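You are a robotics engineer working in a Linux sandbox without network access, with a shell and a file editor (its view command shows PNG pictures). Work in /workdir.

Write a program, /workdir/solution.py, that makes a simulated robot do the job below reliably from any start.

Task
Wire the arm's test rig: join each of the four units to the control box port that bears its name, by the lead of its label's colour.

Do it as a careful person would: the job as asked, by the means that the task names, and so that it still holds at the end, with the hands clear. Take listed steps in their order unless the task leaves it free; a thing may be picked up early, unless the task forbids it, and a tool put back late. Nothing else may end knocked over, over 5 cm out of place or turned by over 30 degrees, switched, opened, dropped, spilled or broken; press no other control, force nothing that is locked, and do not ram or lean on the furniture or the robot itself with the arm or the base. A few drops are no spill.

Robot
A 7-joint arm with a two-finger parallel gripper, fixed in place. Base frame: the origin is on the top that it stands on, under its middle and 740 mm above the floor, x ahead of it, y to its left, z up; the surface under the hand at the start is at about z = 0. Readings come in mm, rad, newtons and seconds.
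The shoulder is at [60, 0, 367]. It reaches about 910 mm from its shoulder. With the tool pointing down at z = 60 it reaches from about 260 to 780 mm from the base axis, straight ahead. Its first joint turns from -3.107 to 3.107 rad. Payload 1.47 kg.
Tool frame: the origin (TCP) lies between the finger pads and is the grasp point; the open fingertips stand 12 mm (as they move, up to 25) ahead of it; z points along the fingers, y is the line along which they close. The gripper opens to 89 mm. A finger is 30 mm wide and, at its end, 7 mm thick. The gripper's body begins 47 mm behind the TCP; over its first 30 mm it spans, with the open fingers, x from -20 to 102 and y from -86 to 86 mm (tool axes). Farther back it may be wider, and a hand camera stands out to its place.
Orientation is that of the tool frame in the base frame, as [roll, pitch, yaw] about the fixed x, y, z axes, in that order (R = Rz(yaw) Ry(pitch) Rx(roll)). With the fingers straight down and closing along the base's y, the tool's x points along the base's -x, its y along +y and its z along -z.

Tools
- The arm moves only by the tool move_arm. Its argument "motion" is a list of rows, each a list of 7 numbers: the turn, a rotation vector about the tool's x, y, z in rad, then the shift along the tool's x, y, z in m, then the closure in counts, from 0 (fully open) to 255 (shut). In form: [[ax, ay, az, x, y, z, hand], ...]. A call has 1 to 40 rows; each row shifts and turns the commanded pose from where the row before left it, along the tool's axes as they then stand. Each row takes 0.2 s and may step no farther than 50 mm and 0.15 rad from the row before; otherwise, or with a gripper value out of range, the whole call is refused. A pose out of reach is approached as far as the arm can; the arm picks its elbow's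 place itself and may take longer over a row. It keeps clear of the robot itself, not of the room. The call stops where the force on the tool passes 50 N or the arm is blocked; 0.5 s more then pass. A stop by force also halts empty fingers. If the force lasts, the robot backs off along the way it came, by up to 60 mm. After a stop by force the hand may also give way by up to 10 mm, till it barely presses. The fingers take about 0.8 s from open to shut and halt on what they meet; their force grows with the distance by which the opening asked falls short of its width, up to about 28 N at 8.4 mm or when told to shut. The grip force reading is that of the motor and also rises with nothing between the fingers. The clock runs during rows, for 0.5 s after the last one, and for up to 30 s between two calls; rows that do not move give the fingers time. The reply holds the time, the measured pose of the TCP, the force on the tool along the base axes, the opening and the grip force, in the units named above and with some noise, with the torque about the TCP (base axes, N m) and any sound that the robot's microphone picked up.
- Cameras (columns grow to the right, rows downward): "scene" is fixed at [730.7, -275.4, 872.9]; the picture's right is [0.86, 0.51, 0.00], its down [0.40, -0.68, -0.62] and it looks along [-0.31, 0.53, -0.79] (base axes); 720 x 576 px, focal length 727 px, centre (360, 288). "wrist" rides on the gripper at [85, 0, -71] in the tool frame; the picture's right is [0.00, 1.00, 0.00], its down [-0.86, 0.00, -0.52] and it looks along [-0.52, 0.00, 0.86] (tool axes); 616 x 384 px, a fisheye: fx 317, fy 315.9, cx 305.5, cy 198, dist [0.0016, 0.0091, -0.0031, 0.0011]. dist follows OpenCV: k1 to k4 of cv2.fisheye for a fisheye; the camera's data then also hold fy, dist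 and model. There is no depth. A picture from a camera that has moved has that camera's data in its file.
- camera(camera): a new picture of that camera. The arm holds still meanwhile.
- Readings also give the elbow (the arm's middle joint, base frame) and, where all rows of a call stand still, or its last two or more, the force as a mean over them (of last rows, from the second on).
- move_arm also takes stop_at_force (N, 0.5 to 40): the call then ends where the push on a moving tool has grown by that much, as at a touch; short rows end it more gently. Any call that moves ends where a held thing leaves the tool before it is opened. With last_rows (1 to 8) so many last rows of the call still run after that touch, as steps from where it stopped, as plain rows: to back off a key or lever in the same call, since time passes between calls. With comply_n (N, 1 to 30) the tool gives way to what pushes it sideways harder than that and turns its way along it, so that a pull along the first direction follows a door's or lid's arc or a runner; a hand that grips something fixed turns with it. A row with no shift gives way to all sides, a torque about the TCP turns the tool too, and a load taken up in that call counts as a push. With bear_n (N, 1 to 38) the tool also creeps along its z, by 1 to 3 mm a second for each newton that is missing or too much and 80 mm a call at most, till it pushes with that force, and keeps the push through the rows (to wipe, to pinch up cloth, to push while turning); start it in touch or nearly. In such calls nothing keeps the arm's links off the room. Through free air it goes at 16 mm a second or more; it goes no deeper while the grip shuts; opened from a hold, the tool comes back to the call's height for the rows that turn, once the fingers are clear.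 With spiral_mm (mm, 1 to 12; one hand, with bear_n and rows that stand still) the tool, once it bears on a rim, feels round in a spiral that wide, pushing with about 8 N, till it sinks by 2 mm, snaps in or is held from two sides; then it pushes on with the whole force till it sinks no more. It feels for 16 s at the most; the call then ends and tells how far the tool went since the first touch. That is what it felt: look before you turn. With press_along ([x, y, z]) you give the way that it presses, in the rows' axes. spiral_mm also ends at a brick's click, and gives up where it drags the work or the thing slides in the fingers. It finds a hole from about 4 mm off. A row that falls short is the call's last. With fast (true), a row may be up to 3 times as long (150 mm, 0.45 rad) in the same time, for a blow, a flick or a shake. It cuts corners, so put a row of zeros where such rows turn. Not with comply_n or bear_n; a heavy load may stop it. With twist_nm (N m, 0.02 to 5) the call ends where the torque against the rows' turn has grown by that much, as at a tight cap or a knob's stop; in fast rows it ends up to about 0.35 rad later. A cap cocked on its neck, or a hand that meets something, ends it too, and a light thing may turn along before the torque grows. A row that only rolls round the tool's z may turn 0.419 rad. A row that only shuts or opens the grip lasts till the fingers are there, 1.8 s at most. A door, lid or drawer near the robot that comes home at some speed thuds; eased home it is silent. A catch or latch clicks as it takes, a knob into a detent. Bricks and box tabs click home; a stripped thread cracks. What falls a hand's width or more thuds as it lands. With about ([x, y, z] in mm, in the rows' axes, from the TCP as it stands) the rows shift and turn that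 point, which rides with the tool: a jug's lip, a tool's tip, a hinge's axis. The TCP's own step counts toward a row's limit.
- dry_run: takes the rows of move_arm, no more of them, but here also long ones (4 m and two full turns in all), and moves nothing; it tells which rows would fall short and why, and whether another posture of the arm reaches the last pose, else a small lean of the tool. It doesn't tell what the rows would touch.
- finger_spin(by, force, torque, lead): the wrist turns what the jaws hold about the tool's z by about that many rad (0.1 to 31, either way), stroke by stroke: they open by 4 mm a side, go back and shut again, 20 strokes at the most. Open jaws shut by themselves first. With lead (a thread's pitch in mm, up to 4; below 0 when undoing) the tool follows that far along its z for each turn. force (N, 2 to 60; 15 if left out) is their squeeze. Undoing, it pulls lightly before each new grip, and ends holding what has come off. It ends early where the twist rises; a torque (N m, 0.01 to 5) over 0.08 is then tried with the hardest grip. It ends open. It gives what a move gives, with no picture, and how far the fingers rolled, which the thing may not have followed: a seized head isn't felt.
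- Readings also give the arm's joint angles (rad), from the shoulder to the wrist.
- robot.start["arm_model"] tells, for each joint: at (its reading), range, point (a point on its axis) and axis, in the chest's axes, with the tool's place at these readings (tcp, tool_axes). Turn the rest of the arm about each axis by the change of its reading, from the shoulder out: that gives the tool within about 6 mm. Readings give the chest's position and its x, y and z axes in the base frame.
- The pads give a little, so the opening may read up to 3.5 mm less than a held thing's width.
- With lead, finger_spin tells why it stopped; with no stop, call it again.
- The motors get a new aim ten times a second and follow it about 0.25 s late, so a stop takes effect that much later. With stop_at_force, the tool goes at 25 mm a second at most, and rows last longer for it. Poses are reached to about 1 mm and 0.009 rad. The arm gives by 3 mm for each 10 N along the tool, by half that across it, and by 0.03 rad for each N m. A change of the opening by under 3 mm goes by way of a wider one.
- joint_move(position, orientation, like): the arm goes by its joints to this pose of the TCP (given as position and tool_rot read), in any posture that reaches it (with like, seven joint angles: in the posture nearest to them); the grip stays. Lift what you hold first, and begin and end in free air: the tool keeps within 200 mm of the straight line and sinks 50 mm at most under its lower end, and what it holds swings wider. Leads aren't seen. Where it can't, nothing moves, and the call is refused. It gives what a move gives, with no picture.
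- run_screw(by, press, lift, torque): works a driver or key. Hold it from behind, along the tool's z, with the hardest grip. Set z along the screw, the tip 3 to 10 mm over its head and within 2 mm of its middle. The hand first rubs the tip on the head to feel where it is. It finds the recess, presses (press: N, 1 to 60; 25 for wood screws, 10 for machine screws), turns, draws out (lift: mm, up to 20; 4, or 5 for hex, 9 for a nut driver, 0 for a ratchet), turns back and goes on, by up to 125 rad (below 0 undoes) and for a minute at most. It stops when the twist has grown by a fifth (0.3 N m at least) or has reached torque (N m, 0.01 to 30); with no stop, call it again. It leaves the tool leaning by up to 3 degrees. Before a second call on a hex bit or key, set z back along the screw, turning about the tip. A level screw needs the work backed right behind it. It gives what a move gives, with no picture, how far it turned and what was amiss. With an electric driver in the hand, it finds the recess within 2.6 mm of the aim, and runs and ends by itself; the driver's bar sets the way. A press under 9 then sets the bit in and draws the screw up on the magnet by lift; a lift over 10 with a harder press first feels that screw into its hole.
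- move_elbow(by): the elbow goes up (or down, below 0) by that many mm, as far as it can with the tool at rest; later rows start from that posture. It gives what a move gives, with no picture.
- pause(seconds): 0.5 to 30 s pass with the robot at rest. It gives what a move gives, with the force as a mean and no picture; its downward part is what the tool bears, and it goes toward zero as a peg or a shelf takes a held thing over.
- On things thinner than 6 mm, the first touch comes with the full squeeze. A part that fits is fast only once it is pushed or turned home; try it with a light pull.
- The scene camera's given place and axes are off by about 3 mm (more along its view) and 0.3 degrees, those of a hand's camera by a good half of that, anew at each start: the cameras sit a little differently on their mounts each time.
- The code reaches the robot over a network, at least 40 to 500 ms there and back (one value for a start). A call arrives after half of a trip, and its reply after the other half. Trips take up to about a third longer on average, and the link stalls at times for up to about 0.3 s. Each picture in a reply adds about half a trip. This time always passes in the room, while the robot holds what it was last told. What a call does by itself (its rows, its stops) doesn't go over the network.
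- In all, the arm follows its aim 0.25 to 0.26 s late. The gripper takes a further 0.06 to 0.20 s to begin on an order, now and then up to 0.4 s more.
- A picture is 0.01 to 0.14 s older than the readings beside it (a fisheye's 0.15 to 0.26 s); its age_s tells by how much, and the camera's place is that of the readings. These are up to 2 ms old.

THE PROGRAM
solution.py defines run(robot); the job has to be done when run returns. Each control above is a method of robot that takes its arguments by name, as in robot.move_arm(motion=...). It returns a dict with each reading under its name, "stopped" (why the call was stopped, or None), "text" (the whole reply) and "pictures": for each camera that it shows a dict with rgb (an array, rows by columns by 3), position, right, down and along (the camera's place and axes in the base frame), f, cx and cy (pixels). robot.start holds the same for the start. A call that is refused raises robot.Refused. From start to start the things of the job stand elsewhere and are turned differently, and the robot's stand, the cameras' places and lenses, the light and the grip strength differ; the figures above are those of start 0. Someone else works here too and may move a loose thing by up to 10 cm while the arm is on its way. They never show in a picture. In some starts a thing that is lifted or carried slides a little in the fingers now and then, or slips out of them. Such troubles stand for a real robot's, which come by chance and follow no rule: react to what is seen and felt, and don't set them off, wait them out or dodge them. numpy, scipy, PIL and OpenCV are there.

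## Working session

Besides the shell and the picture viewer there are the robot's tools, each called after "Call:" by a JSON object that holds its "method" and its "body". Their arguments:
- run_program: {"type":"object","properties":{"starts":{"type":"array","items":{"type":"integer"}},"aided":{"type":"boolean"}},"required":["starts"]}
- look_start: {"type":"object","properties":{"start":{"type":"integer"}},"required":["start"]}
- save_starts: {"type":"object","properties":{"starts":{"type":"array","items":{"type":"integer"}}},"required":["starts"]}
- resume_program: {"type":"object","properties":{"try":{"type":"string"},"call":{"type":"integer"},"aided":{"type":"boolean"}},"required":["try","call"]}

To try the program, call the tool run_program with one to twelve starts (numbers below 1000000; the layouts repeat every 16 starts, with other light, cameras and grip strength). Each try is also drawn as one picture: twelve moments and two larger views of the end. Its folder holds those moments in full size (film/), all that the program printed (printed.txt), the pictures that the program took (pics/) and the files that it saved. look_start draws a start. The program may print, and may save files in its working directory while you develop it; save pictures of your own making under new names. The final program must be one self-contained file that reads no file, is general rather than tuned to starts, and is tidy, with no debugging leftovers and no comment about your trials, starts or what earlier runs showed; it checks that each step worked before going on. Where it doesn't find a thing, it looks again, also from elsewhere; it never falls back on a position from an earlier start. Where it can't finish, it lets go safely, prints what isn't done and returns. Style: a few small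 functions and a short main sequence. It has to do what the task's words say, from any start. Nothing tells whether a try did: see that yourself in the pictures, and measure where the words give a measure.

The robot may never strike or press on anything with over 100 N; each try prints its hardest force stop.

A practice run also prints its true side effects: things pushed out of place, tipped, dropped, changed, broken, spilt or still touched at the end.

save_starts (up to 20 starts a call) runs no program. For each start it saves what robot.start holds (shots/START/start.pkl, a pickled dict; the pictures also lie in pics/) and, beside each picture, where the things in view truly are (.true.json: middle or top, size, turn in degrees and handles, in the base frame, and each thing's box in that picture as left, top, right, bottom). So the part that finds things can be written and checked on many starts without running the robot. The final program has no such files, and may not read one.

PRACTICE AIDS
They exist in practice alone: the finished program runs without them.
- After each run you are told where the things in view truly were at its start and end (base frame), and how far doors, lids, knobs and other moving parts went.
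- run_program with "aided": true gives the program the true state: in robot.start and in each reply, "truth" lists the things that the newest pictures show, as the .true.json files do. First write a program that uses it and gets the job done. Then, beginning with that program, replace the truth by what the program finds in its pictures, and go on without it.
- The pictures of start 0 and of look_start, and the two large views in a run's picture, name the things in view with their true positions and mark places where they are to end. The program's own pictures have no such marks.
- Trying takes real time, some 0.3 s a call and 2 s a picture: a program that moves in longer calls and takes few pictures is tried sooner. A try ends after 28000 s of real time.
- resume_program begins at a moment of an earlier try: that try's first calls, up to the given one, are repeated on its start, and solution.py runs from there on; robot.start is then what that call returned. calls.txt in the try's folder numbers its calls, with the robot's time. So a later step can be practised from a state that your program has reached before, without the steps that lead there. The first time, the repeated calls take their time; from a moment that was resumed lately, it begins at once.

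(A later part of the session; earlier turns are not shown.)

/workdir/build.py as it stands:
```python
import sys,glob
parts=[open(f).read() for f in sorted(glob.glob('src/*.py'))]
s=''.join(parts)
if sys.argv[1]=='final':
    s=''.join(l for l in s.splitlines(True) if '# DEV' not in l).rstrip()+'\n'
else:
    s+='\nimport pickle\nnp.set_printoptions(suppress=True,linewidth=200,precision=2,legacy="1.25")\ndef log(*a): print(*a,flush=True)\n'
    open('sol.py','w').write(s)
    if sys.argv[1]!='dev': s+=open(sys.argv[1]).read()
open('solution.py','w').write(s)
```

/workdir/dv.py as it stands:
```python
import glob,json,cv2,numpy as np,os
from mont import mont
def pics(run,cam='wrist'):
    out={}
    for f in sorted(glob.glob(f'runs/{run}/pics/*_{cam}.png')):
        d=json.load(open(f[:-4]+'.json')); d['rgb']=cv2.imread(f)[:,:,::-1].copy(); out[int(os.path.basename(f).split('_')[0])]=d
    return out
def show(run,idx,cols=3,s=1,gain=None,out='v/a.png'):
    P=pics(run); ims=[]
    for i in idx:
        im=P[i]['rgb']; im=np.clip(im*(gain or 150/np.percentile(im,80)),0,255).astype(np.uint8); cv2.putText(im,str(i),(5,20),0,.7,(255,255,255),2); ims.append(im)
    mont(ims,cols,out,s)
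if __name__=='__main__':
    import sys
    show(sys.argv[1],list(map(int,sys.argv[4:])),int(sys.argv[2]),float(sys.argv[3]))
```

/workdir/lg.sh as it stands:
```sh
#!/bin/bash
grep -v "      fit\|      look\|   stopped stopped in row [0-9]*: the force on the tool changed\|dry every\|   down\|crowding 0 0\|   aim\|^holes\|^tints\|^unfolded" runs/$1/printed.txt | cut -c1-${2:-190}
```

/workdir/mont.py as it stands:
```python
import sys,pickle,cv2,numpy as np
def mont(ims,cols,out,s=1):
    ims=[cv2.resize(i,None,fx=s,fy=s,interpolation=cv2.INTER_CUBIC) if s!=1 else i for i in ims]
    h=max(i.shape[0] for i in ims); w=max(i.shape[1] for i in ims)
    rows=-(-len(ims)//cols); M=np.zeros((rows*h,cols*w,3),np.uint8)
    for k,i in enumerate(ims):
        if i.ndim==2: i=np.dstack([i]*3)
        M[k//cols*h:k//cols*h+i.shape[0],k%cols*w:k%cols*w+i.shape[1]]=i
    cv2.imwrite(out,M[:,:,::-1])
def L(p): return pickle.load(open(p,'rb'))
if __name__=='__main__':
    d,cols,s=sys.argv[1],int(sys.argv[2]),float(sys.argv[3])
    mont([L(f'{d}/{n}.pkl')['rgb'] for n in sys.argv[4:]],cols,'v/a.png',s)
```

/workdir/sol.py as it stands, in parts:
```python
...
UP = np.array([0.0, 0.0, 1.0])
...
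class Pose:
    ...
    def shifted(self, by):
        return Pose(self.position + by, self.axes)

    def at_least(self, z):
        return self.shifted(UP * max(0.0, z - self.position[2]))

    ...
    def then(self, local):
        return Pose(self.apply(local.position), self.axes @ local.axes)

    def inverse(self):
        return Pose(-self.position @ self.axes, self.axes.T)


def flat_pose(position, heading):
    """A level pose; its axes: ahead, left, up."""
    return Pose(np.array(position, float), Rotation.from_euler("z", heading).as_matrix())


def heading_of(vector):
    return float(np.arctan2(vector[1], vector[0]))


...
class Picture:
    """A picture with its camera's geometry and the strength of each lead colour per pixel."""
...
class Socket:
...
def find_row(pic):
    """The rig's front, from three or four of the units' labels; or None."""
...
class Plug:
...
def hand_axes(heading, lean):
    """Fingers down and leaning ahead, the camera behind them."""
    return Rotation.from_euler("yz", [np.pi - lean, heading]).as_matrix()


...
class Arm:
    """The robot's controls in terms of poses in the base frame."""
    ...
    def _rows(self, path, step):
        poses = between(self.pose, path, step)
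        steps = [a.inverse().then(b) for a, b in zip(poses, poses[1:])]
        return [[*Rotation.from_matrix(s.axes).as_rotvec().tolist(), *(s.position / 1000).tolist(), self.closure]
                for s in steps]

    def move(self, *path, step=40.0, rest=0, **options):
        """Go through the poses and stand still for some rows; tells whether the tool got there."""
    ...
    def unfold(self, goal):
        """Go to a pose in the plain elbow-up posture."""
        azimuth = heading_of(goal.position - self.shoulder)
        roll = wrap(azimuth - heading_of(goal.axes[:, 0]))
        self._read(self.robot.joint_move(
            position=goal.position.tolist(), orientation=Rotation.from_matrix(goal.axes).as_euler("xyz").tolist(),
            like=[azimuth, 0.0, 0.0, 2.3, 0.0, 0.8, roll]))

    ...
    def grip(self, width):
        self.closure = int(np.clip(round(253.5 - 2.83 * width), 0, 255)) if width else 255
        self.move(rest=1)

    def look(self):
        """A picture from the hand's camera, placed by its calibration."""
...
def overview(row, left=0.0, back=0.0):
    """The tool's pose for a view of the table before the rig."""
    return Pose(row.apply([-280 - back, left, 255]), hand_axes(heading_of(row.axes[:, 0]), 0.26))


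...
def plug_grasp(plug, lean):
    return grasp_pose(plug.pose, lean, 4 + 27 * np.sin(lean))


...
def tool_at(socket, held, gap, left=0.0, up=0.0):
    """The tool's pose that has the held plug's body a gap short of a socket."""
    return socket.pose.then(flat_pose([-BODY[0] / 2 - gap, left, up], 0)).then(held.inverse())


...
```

View /workdir/v/a.png

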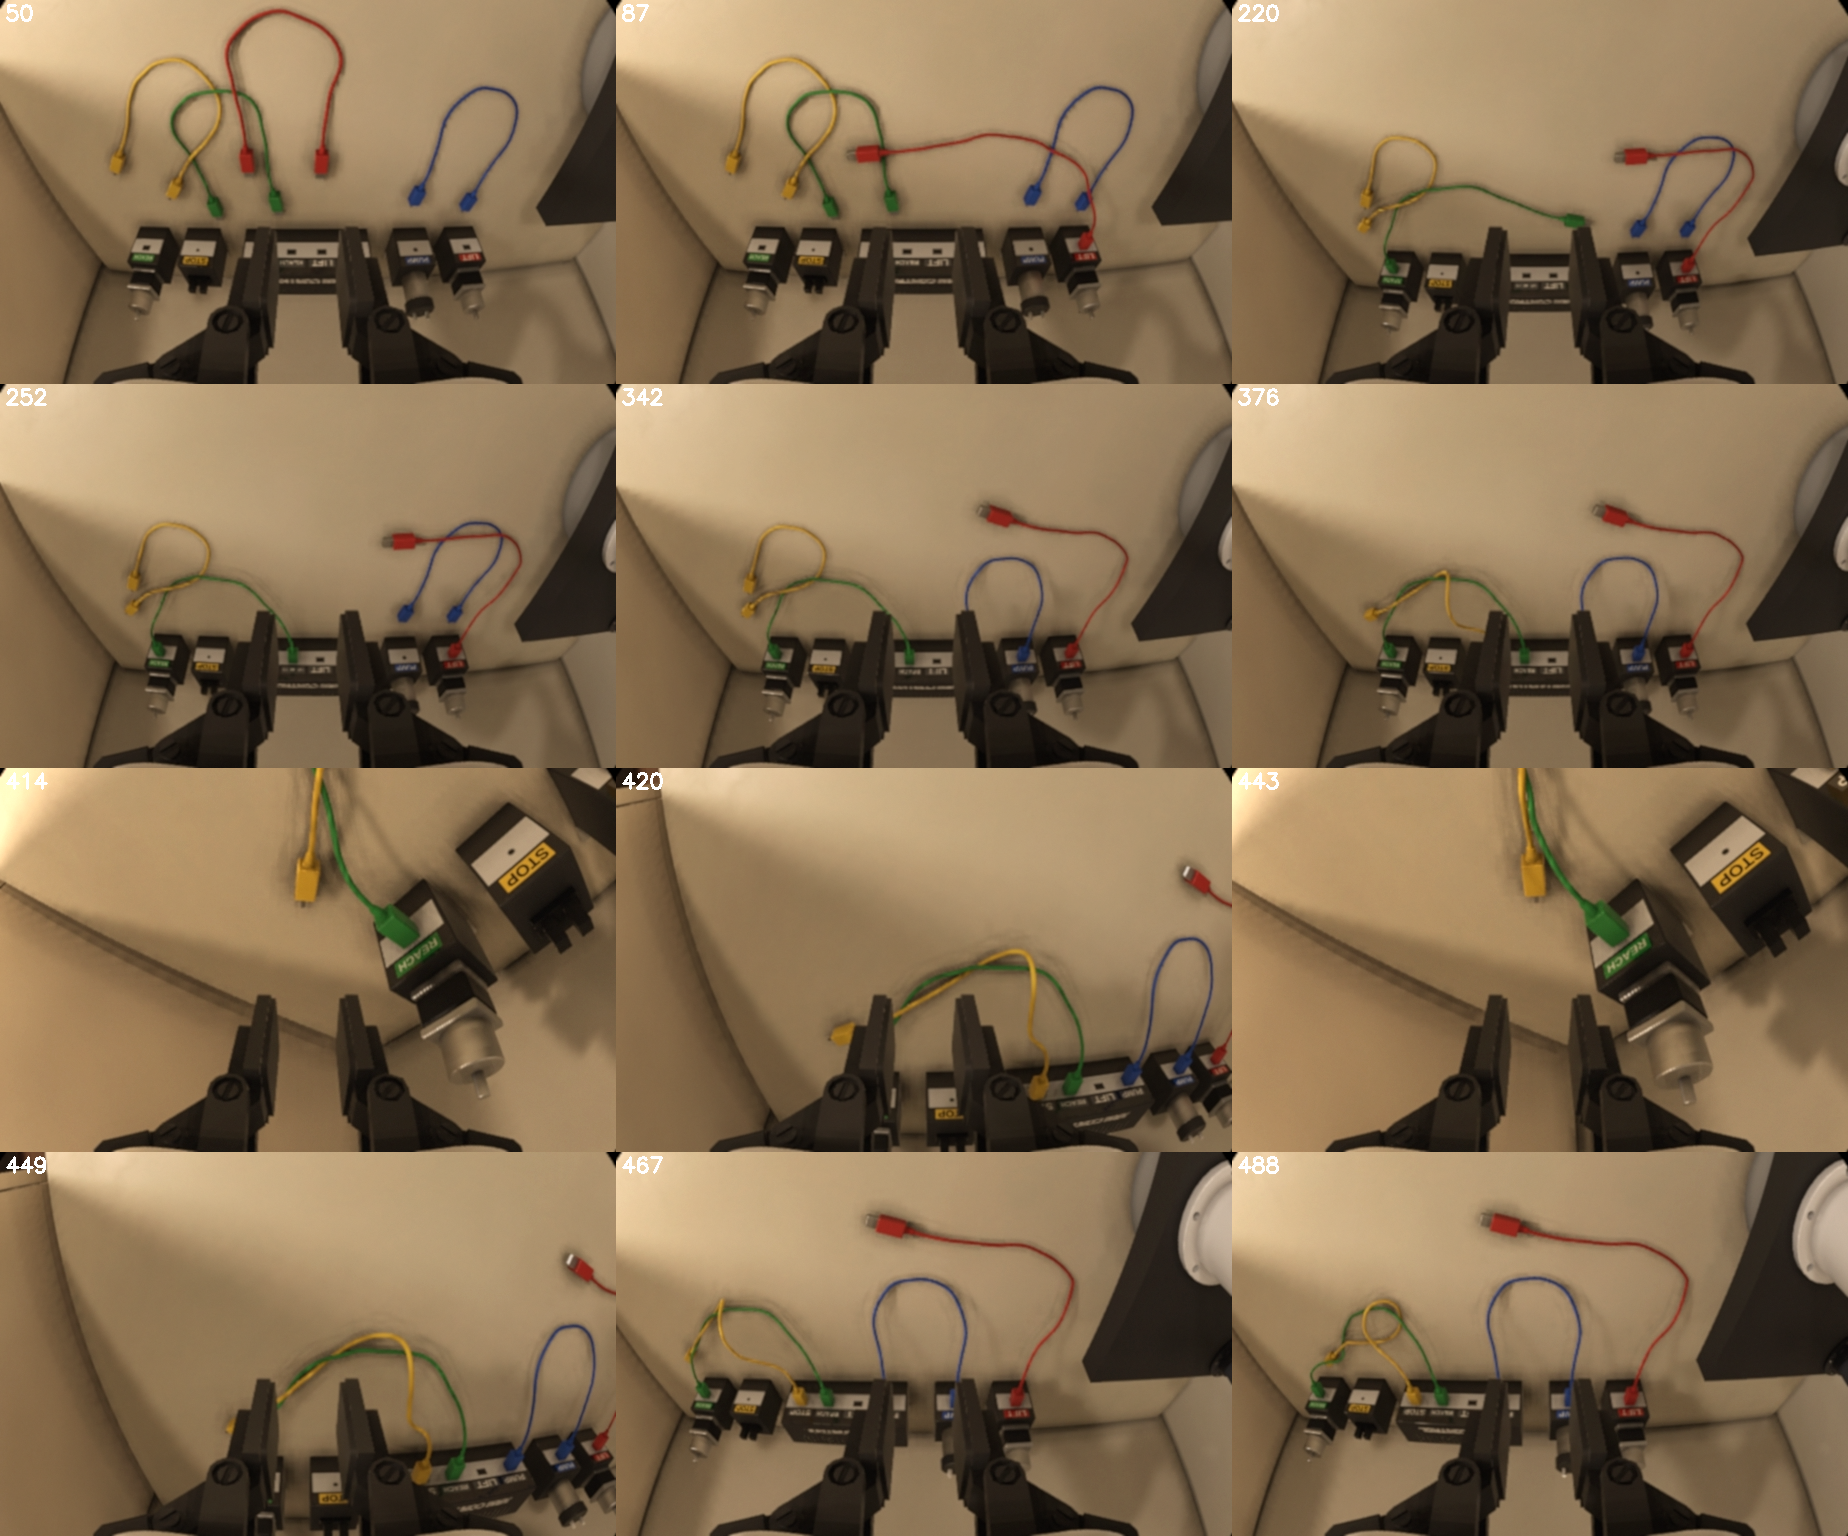

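```bash
cd /workdir && cat > x3.py <<'E'

def run(robot):
    arm = Arm(robot)
    row = find_row(Picture(robot.start["pictures"]["scene"]))
    if row.position[1] > 0:
        row, left = flat_pose([450.7, 235.9, 0], np.pi / 2), 255
    else:
        row, left = flat_pose([335.8, -451.7, 0], 0), -255
    arm.unfold(overview(row)); arm.look(); arm.grip(16)
    socket = Socket(row.then(flat_pose([0, left, 45], 0)), True)
    lying = flat_pose(UP * 7.5, 0)
    for rev in (0, 1):
      for lean in (0.1, 0.26, 0.38, 0.5, 0.62, 0.75):
        g = plug_grasp(Plug("red", lying), lean)
        if rev: g = Pose(g.position, hand_axes(np.pi, -lean))
        held = g.inverse().then(lying)
        for roll in (0, 0.04, 0.08):
            s = Socket(socket.pose.then(Pose(np.zeros(3), Rotation.from_euler("x", roll * np.sign(left)).as_matrix())), True)
            if left < 0: s = Socket(socket.pose.then(Pose(np.zeros(3), Rotation.from_euler("x", -roll).as_matrix())), True)
            a, b = tool_at(s, held, 22), tool_at(s, held, -6)
            mid = Pose(arm.pose.position, hand_axes(heading_of(row.axes[:, 0]) + 1.6 * rev, 0))
            r = robot.dry_run(motion=arm._rows([mid, a.at_least(200), a, b], 120))
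            print(rev, lean, roll, r["text"][:200])
    if left > 0:
        for dx in (0, -5, -10, -15, -20, -30, -50):
            g = plug_grasp(Plug("red", lying), 0.26); held = g.inverse().then(lying)
            a = tool_at(socket, held, 22, -dx)
            print(dx, a.position, robot.dry_run(motion=arm._rows([a.at_least(200), a], 120))["text"][:200])
        a = tool_at(socket, held, 22, -12)
        arm.move(a.at_least(200), a.at_least(110), rest=1)
        arm.move(a, step=3, stop_at_force=3)
        print(arm.pose.position, a.position, arm.reply["force"])
        robot.camera(camera="scene"); arm.look()
        arm.move(tool_at(socket, held, 22, 10), step=1, stop_at_force=3)
        print(arm.pose.position, arm.reply["force"], arm.reply["text"])
        robot.camera(camera="scene"); arm.look()
        arm.move(a.shifted([10, 0, 0]), a.shifted([10, 0, 150]))
E
python3 build.py x3.py
```

```text
(no output)
```

Call:
{"method": "run_program", "body": {"starts": [9,11]}}

```text
start 9: the program ran to its end; ended at 24 s after 40 calls; force stops 0; side effects: none; picture: runs/015_start9/film.png
truly, at the start (base frame, mm): red lead middle [168.0, -387.0, 3.0]; red plug middle [282.0, -348.0, 8.0], turned -93.0 degrees; red plug middle [278.0, -438.0, 8.0], turned -93.0 degrees; blue lead middle [170.0, -194.0, 3.0]; blue plug middle [287.0, -219.0, 8.0], turned -124.0 degrees; blue plug middle [236.0, -293.0, 8.0], turned -124.0 degrees; yellow lead middle [78.0, -576.0, 3.0]; yellow plug middle [192.0, -619.0, 8.0], turned -89.0 degrees; yellow plug middle [190.0, -529.0, 8.0], turned -89.0 degrees; green lead middle [143.0, -541.0, 4.0]; green plug middle [260.0, -569.0, 8.0], turned -82.0 degrees; green plug middle [247.0, -480.0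, 8.0], turned -82.0 degrees
truly, at the end (base frame, mm): red lead middle [168.0, -387.0, 3.0]; red plug middle [282.0, -348.0, 8.0], turned -93.0 degrees; red plug middle [278.0, -438.0, 8.0], turned -93.0 degrees; blue lead middle [170.0, -194.0, 3.0]; blue plug middle [287.0, -219.0, 8.0], turned -124.0 degrees; blue plug middle [236.0, -293.0, 8.0], turned -124.0 degrees; yellow lead middle [78.0, -576.0, 3.0]; yellow plug middle [192.0, -619.0, 8.0], turned -89.0 degrees; yellow plug middle [190.0, -529.0, 8.0], turned -89.0 degrees; green lead middle [143.0, -541.0, 4.0]; green plug middle [260.0, -569.0, 8.0], turned -82.0 degrees; green plug middle [247.0, -480.0, 8.0], turned -82.0 degrees
-1.693, 0.051, 0.005, 2.206, 0.323, 0.939, 1.251] [53.6, -64.8, 658.3]
0 0.1 0 would fall short: row 4, 5, 6, 7 (row 4: the arm is stretched; short by 18.0 mm and 0.0 rad; no clear posture reaches the last pose from here; it does with the tool turned by [-0.524, 0.0, -0.052] rad
0 0.1 0.04 would fall short: row 4, 7 (row 4: the arm is stretched; short by 6.0 mm and 0.0 rad; no clear posture reaches the last pose from here; it does with the tool turned by [-0.524, 0.0, -0.052] rad about 
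0 0.1 0.08 every row is in reach
0 0.26 0 would fall short: row 7 (row 7: the arm is stretched; short by 29.0 mm and 0.0 rad; no clear posture reaches the last pose from here; it does with the tool turned by [-0.506, 0.0, -0.14] rad about the
0 0.26 0.04 every row is in reach
0 0.26 0.08 every row is in reach
0 0.38 0 would fall short: row 7 (row 7: the arm is stretched; short by 10.0 mm and 0.0 rad; no clear posture reaches the last pose from here; it does with the tool turned by [-0.244, 0.0, -0.105] rad about th
0 0.38 0.04 every row is in reach
0 0.38 0.08 every row is in reach
0 0.5 0 every row is in reach
0 0.5 0.04 every row is in reach
0 0.5 0.08 every row is in reach
0 0.62 0 every row is in reach
0 0.62 0.04 every row is in reach
0 0.62 0.08 every row is in reach
0 0.75 0 every row is in reach
0 0.75 0.04 every row is in reach
0 0.75 0.08 every row is in reach
1 0.1 0 would fall short: row 10, 11, 12, 13 (row 10: the arm is stretched; short by 17.0 mm and 0.07 rad; no clear posture reaches the last pose from here; it does with the tool turned by [-0.367, -0.367, -0
1 0.1 0.04 would fall short: row 10, 12, 13 (row 10: the arm is stretched; short by 5.0 mm and 0.017 rad; no clear posture reaches the last pose from here; it does with the tool turned by [-0.367, -0.367, -0.017
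1 0.1 0.08 every row is in reach
1 0.26 0 would fall short: row 10, 13 (row 10: the arm is stretched; short by 4.0 mm and 0.017 rad; no clear posture reaches the last pose from here; it does with the tool turned by [-0.367, -0.367, -0.105] ra
1 0.26 0.04 every row is in reach
1 0.26 0.08 every row is in reach
1 0.38 0 every row is in reach
1 0.38 0.04 every row is in reach
1 0.38 0.08 every row is in reach
1 0.5 0 every row is in reach
1 0.5 0.04 every row is in reach
1 0.5 0.08 every row is in reach
1 0.62 0 every row is in reach
1 0.62 0.04 every row is in reach
1 0.62 0.08 every row is in reach
1 0.75 0 every row is in reach
1 0.75 0.04 every row is in reach
1 0.75 0.08 every row is in reach

start 11: the program ran to its end; ended at 30 s after 57 calls; force stops 0; side effects: none; picture: runs/015_start11/film.png
truly, at the start (base frame, mm): red lead middle [426.0, -6.0, 3.0]; red plug middle [355.0, 92.0, 8.0], turned 14.0 degrees; red plug middle [442.0, 114.0, 8.0], turned 14.0 degrees; blue lead middle [239.0, -45.0, 3.0]; blue plug middle [178.0, 58.0, 8.0], turned 9.0 degrees; blue plug middle [267.0, 72.0, 8.0], turned 9.0 degrees; yellow lead middle [642.0, 34.0, 3.0]; yellow plug middle [716.0, 131.0, 8.0], turned -15.0 degrees; yellow plug middle [629.0, 154.0, 8.0], turned -16.0 degrees; green lead middle [584.0, 68.0, 4.0]; green plug middle [574.0, 188.0, 8.0], turned 25.0 degrees; green plug middle [495.0, 150.0, 8.0], turned 26.0 degrees
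truly, at the end (base frame, mm): red lead middle [426.0, -6.0, 3.0]; red plug middle [355.0, 92.0, 8.0], turned 14.0 degrees; red plug middle [442.0, 114.0, 8.0], turned 14.0 degrees; blue lead middle [239.0, -45.0, 3.0]; blue plug middle [178.0, 58.0, 8.0], turned 9.0 degrees; blue plug middle [267.0, 72.0, 8.0], turned 9.0 degrees; yellow lead middle [642.0, 34.0, 3.0]; yellow plug middle [716.0, 131.0, 8.0], turned -15.0 degrees; yellow plug middle [629.0, 154.0, 8.0], turned -16.0 degrees; green lead middle [584.0, 68.0, 4.0]; green plug middle [574.0, 188.0, 8.0], turned 25.0 degrees; green plug middle [495.0, 150.0, 8.0], turned 26.0 degrees
[195.7  188.96  65.03] would fall short: row 4, 5 (row 4: the arm would meet the robot's body; short by 50.0 mm and 0.0 rad; no clear posture reaches the last pose from here; it does with the tool turned by [-0.262, 0.0, 0.
-5 [190.7  188.96  65.03] would fall short: row 4, 5 (row 4: the arm would meet the robot's body; short by 52.0 mm and 0.0 rad; no clear posture reaches the last pose from here; it does with the tool turned by [-0.192, 0.175, 
-10 [185.7  188.96  65.03] would fall short: row 4, 5 (row 4: the arm would meet the robot's body; short by 50.0 mm and 0.0 rad; no clear posture reaches the last pose from here; it does with the tool turned by [-0.192, 0.175, 
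-15 [180.7  188.96  65.03] would fall short: row 5, 6 (row 5: joint 4, 7 at its end (1 is at the shoulder); short by 57.0 mm and 0.0 rad; no clear posture reaches the last pose from here; it does with the tool turned by [-0.192
-20 [175.7  188.96  65.03] would fall short: row 5, 6 (row 5: joint 4, 7 at its end (1 is at the shoulder); short by 68.0 mm and 0.0 rad; no clear posture reaches the last pose from here; it does with the tool turned by [-0.192
-30 [165.7  188.96  65.03] would fall short: row 4, 5, 6 (row 4: joint 4, 7 at its end (1 is at the shoulder); short by 19.0 mm and 0.0 rad; no clear posture reaches the last pose from here; it does with the tool turned by [-0.
-50 [145.7  188.96  65.03] would fall short: row 4, 5, 6 (row 4: joint 4, 7 at its end (1 is at the shoulder); short by 48.0 mm and 0.0 rad; no clear posture reaches the last pose from here)
   SHORT [205.85 186.68 169.03] [207.7  188.96 110.  ] [1.288, -0.888, -0.948, 3.161, -0.843, 0.632, 2.789]
[209.55 189.88  64.53] [207.7  188.96  65.03] [0.1, 0.3, 0.6]
      look [ 0.5   1.18 -1.22] 21.3 [2.981, -0.297, -2.325, 3.135, 0.009, -0.351, 2.176] [185.9, 18.9, 639.2]
   SHORT [197.1  189.48  64.68] [185.7  188.96  65.03] [2.92, -0.353, -2.154, 3.154, 0.251, -0.396, 2.039]
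[197.1  189.48  64.68] [-0.4, -0.1, 0.3] time: 26.9
position: [196.6, 188.3, 65.9]
tool_rot: [3.14, 0.258, -1.569]
force: [-0.4, -0.1, 0.3]
torque: [0.0, 0.0, 0.0]
grip_width: 16.0
gripper_force: 0.1
joint angles: [2.92, -0.353, -2.154, 3.154, 0.251, -0.396, 2.039]
elbow: [194.4, 19.8, 632.7]
joints allow a turn about the tool's z of: [0.0, -5.236]
chest position: [-0.1, 0.0, 366.9]
chest axes: [[1.0, 0.0, 0.0], [0.0, 1.0, 0.0], [0.0, 0.0, 1.0]]
      look [ 0.38  1.47 -1.21] 28.0 [2.92, -0.353, -2.154, 3.156, 0.251, -0.396, 2.039] [194.4, 19.8, 632.7]
```

```bash
cd /workdir && head -38 runs/015_start11/printed.txt | cut -c1-170; ls runs/015_start11/pics; python3 - <<'E'
import dv,cv2,numpy as np
from mont import mont
P=dv.pics('015_start11','scene'); W=dv.pics('015_start11')
ims=[np.clip(P[k]['rgb'][60:400,0:400]*1.6,0,255).astype(np.uint8) for k in sorted(P)[1:]]
mont(ims,2,'v/a.png',2.2)
E
```

```text
      look [ 0.45  0.98 -1.47] 4.0 [-0.154, -0.112, -0.082, 2.386, 0.305, 0.951, 1.148] [77.9, -7.5, 664.9]
0 0.1 0 every row is in reach
0 0.1 0.04 every row is in reach
0 0.1 0.08 every row is in reach
0 0.26 0 would fall short: row 5, 6 (row 5: the arm would meet the robot's body; short by 49.0 mm and 0.0 rad; no clear posture reaches the last pose from here; it does w
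0 0.26 0.04 every row is in reach
0 0.26 0.08 every row is in reach
0 0.38 0 would fall short: row 5, 6, 7 (row 5: joint 2, 4, 7 at its end (1 is at the shoulder); short by 64.0 mm and 0.0 rad; no clear posture reaches the last pose from 
0 0.38 0.04 would fall short: row 5, 6, 7 (row 5: the arm would meet the robot's body; short by 43.0 mm and 0.0 rad; another posture of the arm reaches the last pose)
0 0.38 0.08 would fall short: row 5 (row 5: the arm would meet the robot's body; short by 54.0 mm and 0.0 rad; another posture of the arm reaches the last pose)
0 0.5 0 would fall short: row 4, 5, 6, 7 (row 4: joint 2, 4 at its end (1 is at the shoulder); short by 29.0 mm and 0.035 rad; no clear posture reaches the last pose from
0 0.5 0.04 would fall short: row 4, 5, 6, 7 (row 4: joint 2, 4 at its end (1 is at the shoulder); short by 16.0 mm and 0.017 rad; no clear posture reaches the last pose f
0 0.5 0.08 would fall short: row 4, 5, 6, 7 (row 4: joint 2, 4 at its end (1 is at the shoulder); short by 4.0 mm and 0.0 rad; another posture of the arm reaches the last
0 0.62 0 would fall short: row 4, 5, 6, 7 (row 4: joint 2, 4 at its end (1 is at the shoulder); short by 43.0 mm and 0.087 rad; no clear posture reaches the last pose fro
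0 0.62 0.04 would fall short: row 4, 5, 6, 7 (row 4: joint 2, 4 at its end (1 is at the shoulder); short by 32.0 mm and 0.052 rad; no clear posture reaches the last pose 
0 0.62 0.08 would fall short: row 4, 5, 6, 7 (row 4: joint 2, 4 at its end (1 is at the shoulder); short by 21.0 mm and 0.035 rad; another posture of the arm reaches the 
0 0.75 0 would fall short: row 4, 5, 6, 7 (row 4: joint 2, 4 at its end (1 is at the shoulder); short by 50.0 mm and 0.122 rad; no clear posture reaches the last pose fro
0 0.75 0.04 would fall short: row 4, 5, 6, 7 (row 4: the arm would meet the robot's body; short by 43.0 mm and 0.105 rad; no clear posture reaches the last pose from here
0 0.75 0.08 would fall short: row 4, 5, 6, 7 (row 4: the arm would meet the robot's body; short by 35.0 mm and 0.07 rad; no clear posture reaches the last pose from here;
1 0.1 0 would fall short: row 13 (row 13: the arm would meet the robot's body; short by 28.0 mm and 0.0 rad; no clear posture reaches the last pose from here; it does wit
1 0.1 0.04 every row is in reach
1 0.1 0.08 every row is in reach
1 0.26 0 would fall short: row 13 (row 13: the arm would meet the robot's body; short by 6.0 mm and 0.0 rad; no clear posture reaches the last pose from here; it does wit
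1 0.26 0.04 every row is in reach
1 0.26 0.08 every row is in reach
1 0.38 0 would fall short: row 11, 12, 13 (row 11: joint 2, 4 at its end (1 is at the shoulder); short by 61.0 mm and 0.0 rad; no clear posture reaches the last pose from
1 0.38 0.04 would fall short: row 11, 12 (row 11: the arm would meet the robot's body; short by 52.0 mm and 0.0 rad; another posture of the arm reaches the last pose)
1 0.38 0.08 every row is in reach
1 0.5 0 would fall short: row 10, 11, 12, 13 (row 10: joint 2, 4 at its end (1 is at the shoulder); short by 40.0 mm and 0.175 rad; no clear posture reaches the last pose
1 0.5 0.04 would fall short: row 10, 11, 12, 13 (row 10: joint 2, 4 at its end (1 is at the shoulder); short by 20.0 mm and 0.087 rad; no clear posture reaches the last p
1 0.5 0.08 would fall short: row 11, 12, 13 (row 11: joint 2, 4 at its end (1 is at the shoulder); short by 69.0 mm and 0.0 rad; another posture of the arm reaches the la
1 0.62 0 would fall short: row 10, 11, 12, 13 (row 10: joint 2, 4 at its end (1 is at the shoulder); short by 65.0 mm and 0.314 rad; no clear posture reaches the last pos
1 0.62 0.04 would fall short: row 10, 11, 12, 13 (row 10: joint 2, 4 at its end (1 is at the shoulder); short by 51.0 mm and 0.227 rad; no clear posture reaches the last 
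1 0.62 0.08 would fall short: row 10, 11, 12, 13 (row 10: joint 2, 4 at its end (1 is at the shoulder); short by 36.0 mm and 0.157 rad; another posture of the arm reaches
1 0.75 0 would fall short: row 9, 10, 11, 12, 13 (row 9: joint 2, 4 at its end (1 is at the shoulder); short by 9.0 mm and 0.035 rad; no clear posture reaches the last po
1 0.75 0.04 would fall short: row 10, 11, 12, 13 (row 10: joint 2, 4 at its end (1 is at the shoulder); short by 67.0 mm and 0.332 rad; no clear posture reaches the last 
1 0.75 0.08 would fall short: row 10, 11, 12, 13 (row 10: joint 4 at its end (1 is at the shoulder); short by 57.0 mm and 0.279 rad; no clear posture reaches the last pos
0 [195.7  188.96  65.03] would fall short: row 4, 5 (row 4: the arm would meet the robot's body; short by 50.0 mm and 0.0 rad; no clear posture reaches the last pose from
000_scene.json
000_scene.png
000_wrist.json
000_wrist.png
003_wrist.json
003_wrist.png
053_scene.json
053_scene.png
055_wrist.json
055_wrist.png
058_scene.json
058_scene.png
060_wrist.json
060_wrist.png
```

View /workdir/v/a.png

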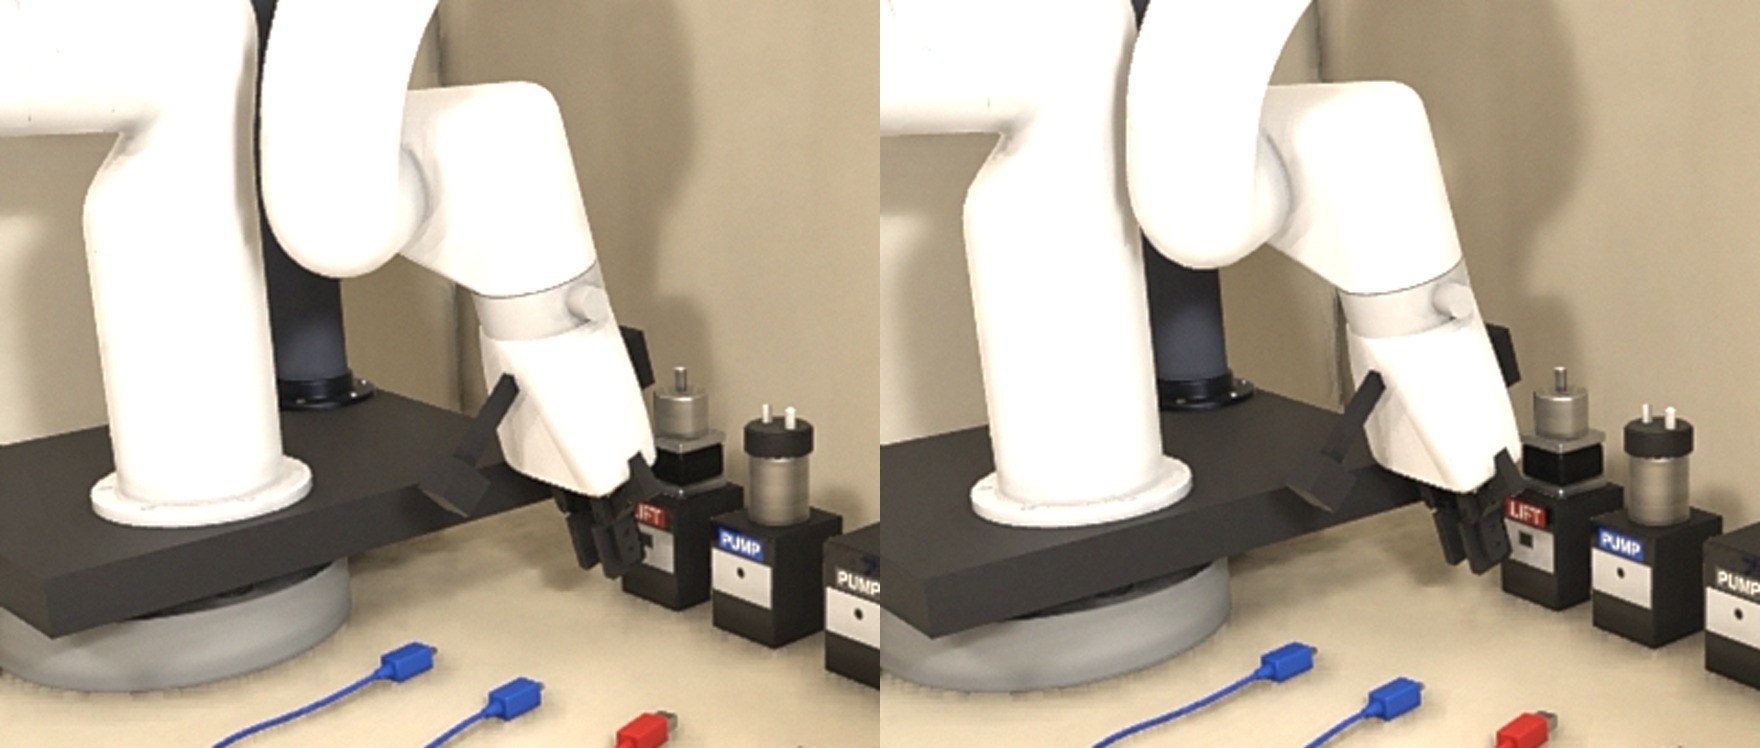

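```bash
cd /workdir && grep -n -A9 "tow yellow" runs/014_start10/printed.txt | grep -v "  fit" | cut -c1-200; sed -n 376,392p runs/014_start10/calls.txt; for s in 2 7 8; do echo "== $s"; ./lg.sh 014_start$s 120 | grep -v "held\|seat\|shut\|pushed"; done
```

```text
247:   tow yellow 35 [676.78 232.64   4.5 ] 41 [692.99 133.96   4.5 ] 83
248-   stopped stopped in row 8: the force on the tool changed by as much as was asked; the commanded pose now lies on the ro [676.96 233.14  25.63] [0.1, 0.5, 0.6]
249-   down [ 0.18  0.5  -0.25] [0.1, 0.5, 0.6]
250-   shut 4.0 28.0 [1.7, 1.2, 0.6]
251-   stopped stopped in row 6: the force on the tool changed by as much as was asked; the commanded pose now lies on the ro [678.86 227.14  35.13] [0.5, 2.1, 0.1]
252-      look [ 1.1  -0.13 -1.03] 594.0 [-0.024, -0.616, 0.044, 2.815, 0.346, 0.967, 1.381] [-68.8, 4.0, 637.3]
254-step 594.0 yellow [722.77 272.2 ] 39 -165 3
255-   dry every row is in reach
256-      look [ 1.51 -0.08 -1.04] 600.3 [0.37, 0.85, 0.009, 1.374, 0.113, 0.674, 2.759] [300.2, 91.0, 521.8]
--
265:   tow yellow 35 [688.05 239.48   4.5 ] 43 [703.85 166.16   4.5 ] 89
266-   stopped stopped in row 8: the force on the tool changed by as much as was asked; the commanded pose now lies on the ro [688.22 238.35  25.46] [0.1, 0.3, 0.3]
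267-   down [ 0.17 -1.13 -0.42] [0.1, 0.3, 0.3]
268-   shut 4.1 27.5 [0.2, 3.0, 0.5]
269-   stopped stopped in row 7: the force on the tool changed by as much as was asked; the commanded pose now lies on the ro [688.22 235.15  34.86] [1.2, 2.3, 0.1]
270-      look [ 1.12 -0.03 -1.12] 632.2 [-0.047, -0.614, 0.065, 2.815, 0.361, 0.967, 1.37] [-65.7, 7.6, 635.6]
273-step 632.2 yellow [612.48 180.23] -144 -165 4
274-      look [ 1.19 -0.1  -1.36] 638.4 [0.099, 0.609, 0.122, 1.642, -0.086, 0.897, 1.82] [270.8, 29.5, 578.6]
--
278:   tow yellow -17 [652.9  205.91   4.5 ] -149 [624.03 275.13   4.5 ] -87
279-   stopped stopped in row 8: the force on the tool changed by as much as was asked; the commanded pose now lies on the ro [653.39 206.3   25.44] [-0.5, -0.4, 0.0]
280-   down [ 0.48  0.39 -0.44] [-0.5, -0.4, 0.0]
281-   shut 4.6 28.2 [1.0, 0.3, 1.3]
282-      look [ 0.99 -0.07 -1.3 ] 668.7 [-0.031, -0.611, 0.047, 2.81, 0.351, 0.972, 1.375] [-64.6, 7.2, 635.8]
284-step 668.7 yellow [662.58 277.46] 20 -165 5
285-   dry every row is in reach
286-      look [ 1.07 -0.06 -1.23] 674.8 [0.675, 0.672, -0.267, 1.724, 0.262, 0.51, 3.06] [243.2, 127.4, 565.1]
376 570.9 s dry_run
377 571.0 s dry_run
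378 573.9 s move_arm
379 575.2 s move_arm
380 576.2 s move_arm
381 577.3 s move_arm
382 578.3 s move_arm
383 579.3 s move_arm
384 580.3 s move_arm
385 582.8 s move_arm
386 584.2 s move_arm
387 586.2 s move_arm
388 587.4 s move_arm
389 588.5 s move_arm
390 591.9 s move_arm
391 592.9 s joint_move
392 594.0 s pause
== 2
fit [ 1.72  2.1  -2.66  0.33 -0.77  2.02] rms 0.12 [449.2 335.    0. ] 89.93 [[0.1, -255.0], [0.0, -165.1], [-0.0, -66.1
step 39.3 red [354.94 240.1 ] 110 255 0
step 87.9 red [427.19 276.6 ] 47 22 0
step 132.1 green [602.14 232.61] 94 -255 0
step 173.6 green [516.32 223.69] 130 -22 0
step 216.1 blue [238.44 211.48] 109 66 0
   crowding 447 248
   plans 28 387
   tow blue 35 [264.51 136.8    4.5 ] 113 [302.36  72.05   4.5 ] 116
step 256.9 blue [271.97 150.9 ] 110 66 1
step 301.9 blue [160.2 191.6] 149 165 0
   plans 28 122
   tow blue 27 [228.24 150.01   4.5 ] 143 [338.13  47.92   4.5 ] 139
step 334.8 blue [266.65  94.29] 169 165 1
step 381.5 yellow [660.81 218.15] 121 -66 0
   crowding 279 159
   plans 28 727
   tow yellow 37 [692.62 164.27   4.5 ] 114 [718.27 121.35   4.5 ] 121
step 420.4 yellow [682.85 175.14] 121 -66 1
step 470.9 yellow [724.6  270.26] 49 -165 0
   crowding 358 177
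   plans 28 46
   tow yellow -3 [577.26 143.41   4.5 ] -18 [409.43 192.98   4.5 ] 9
step 518.2 yellow [590.38 259.31] 32 -165 1
All four leads are plugged in.
END 602.1
== 7
fit [ 0.56  1.97  0.96 -1.39 -0.67  1.17] rms 0.07 [451.  334.6   0. ] 89.98 [[-0.1, -254.9], [0.0, -165.1], [0.0, -66.1
step 34.4 red [337.61 272.11] 57 255 0
step 76.6 red [412.42 215.29] 44 22 0
step 118.1 green [602.01 291.16] 89 -255 0
step 158.2 green [515.08 288.06] 113 -22 0
step 194.1 blue [194.83 220.81] 156 66 0
Setback: the blue plug is not where it was.
step 209.6 blue [194.32 221.12] 158 66 1
Setback: the blue plug is not where it was.
step 230.1 blue [196.13 219.51] 155 66 2
Setback: the blue plug is not where it was.
step 245.8 blue [183.19 192.5 ] 120 165 0
   plans 28 290
   tow blue 28 [213.36 136.1    4.5 ] 115 [330.02  41.81   4.5 ] 139
step 278.5 blue [200.04 220.16] 153 165 1
   crowding 108 81
   plans 28 182
   tow blue 22 [396.76 139.65   4.5 ] 110 [394.4  -35.33   4.5 ] 123
step 322.2 blue [260.28 -15.58] 145 165 2
step 366.3 blue [330.45 188.75] 91 66 3
   crowding 251 144
   plans 28 275
   tow blue 37 [322.6  126.57   4.5 ] 71 [354.34  87.93   4.5 ] 108
step 404.9 yellow [615.12 194.46] 57 -66 0
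   crowding 211 154
   plans 28 1032
   tow yellow 36 [579.78 141.4    4.5 ] 56 [623.37  80.37   4.5 ] 102
step 442.7 yellow [609.1  142.82] 102 -66 1
step 482.3 yellow [696.21 160.98] 31 -165 0
step 523.6 blue [369.04 153.49] 76 66 4
   plans 28 327
   tow blue 37 [348.61  92.99   4.5 ] 67 [396.42  78.38   4.5 ] 113
step 549.2 blue [401.04 146.84] 79 66 5
All four leads are plugged in.
END 603.4
== 8
fit [-0.88  0.66  0.68  0.2  -1.    0.11] rms 0.12 [449.  335.4   0. ] 90.0 [[0.0, -255.0], [0.0, -164.9], [-0.0, -65.9]
step 35.6 red [293.22 242.14] 91 255 0
step 77.3 red [378.96 245.35] 58 22 0
step 116.1 green [549.22 279.39] 110 -255 0
step 155.7 green [469.65 245.98] 138 -22 0
step 194.2 blue [266.04 202.85] 90 66 0
   crowding 272 234
   plans 28 631
   tow blue 36 [267.58 138.94   4.5 ] 93 [322.36  87.71   4.5 ] 122
step 230.0 blue [293.93 154.68] 104 66 1
step 272.1 blue [174.14 187.68] 147 165 0
step 310.8 yellow [635.24 216.94] 119 -66 0
   crowding 115 114
   plans 28 917
   tow yellow 36 [666.1 159.5   4.5] 112 [702.21  93.77   4.5 ] 119
step 350.1 yellow [666.57 149.34] 122 -66 1
step 390.3 yellow [703.34 265.13] -123 -165 0
   plans 0 0
Setback: no way was found to draw the yellow plug into the open.
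step 403.2 yellow [705.06 266.57] 52 -165 1
   crowding 437 156
   plans 28 256
   tow yellow 18 [635.02 156.9    4.5 ] 47 [531.42  48.42   4.5 ] 50
step 444.3 yellow [579.41 145.05] 16 -165 2
All four leads are plugged in.
END 503.3
```

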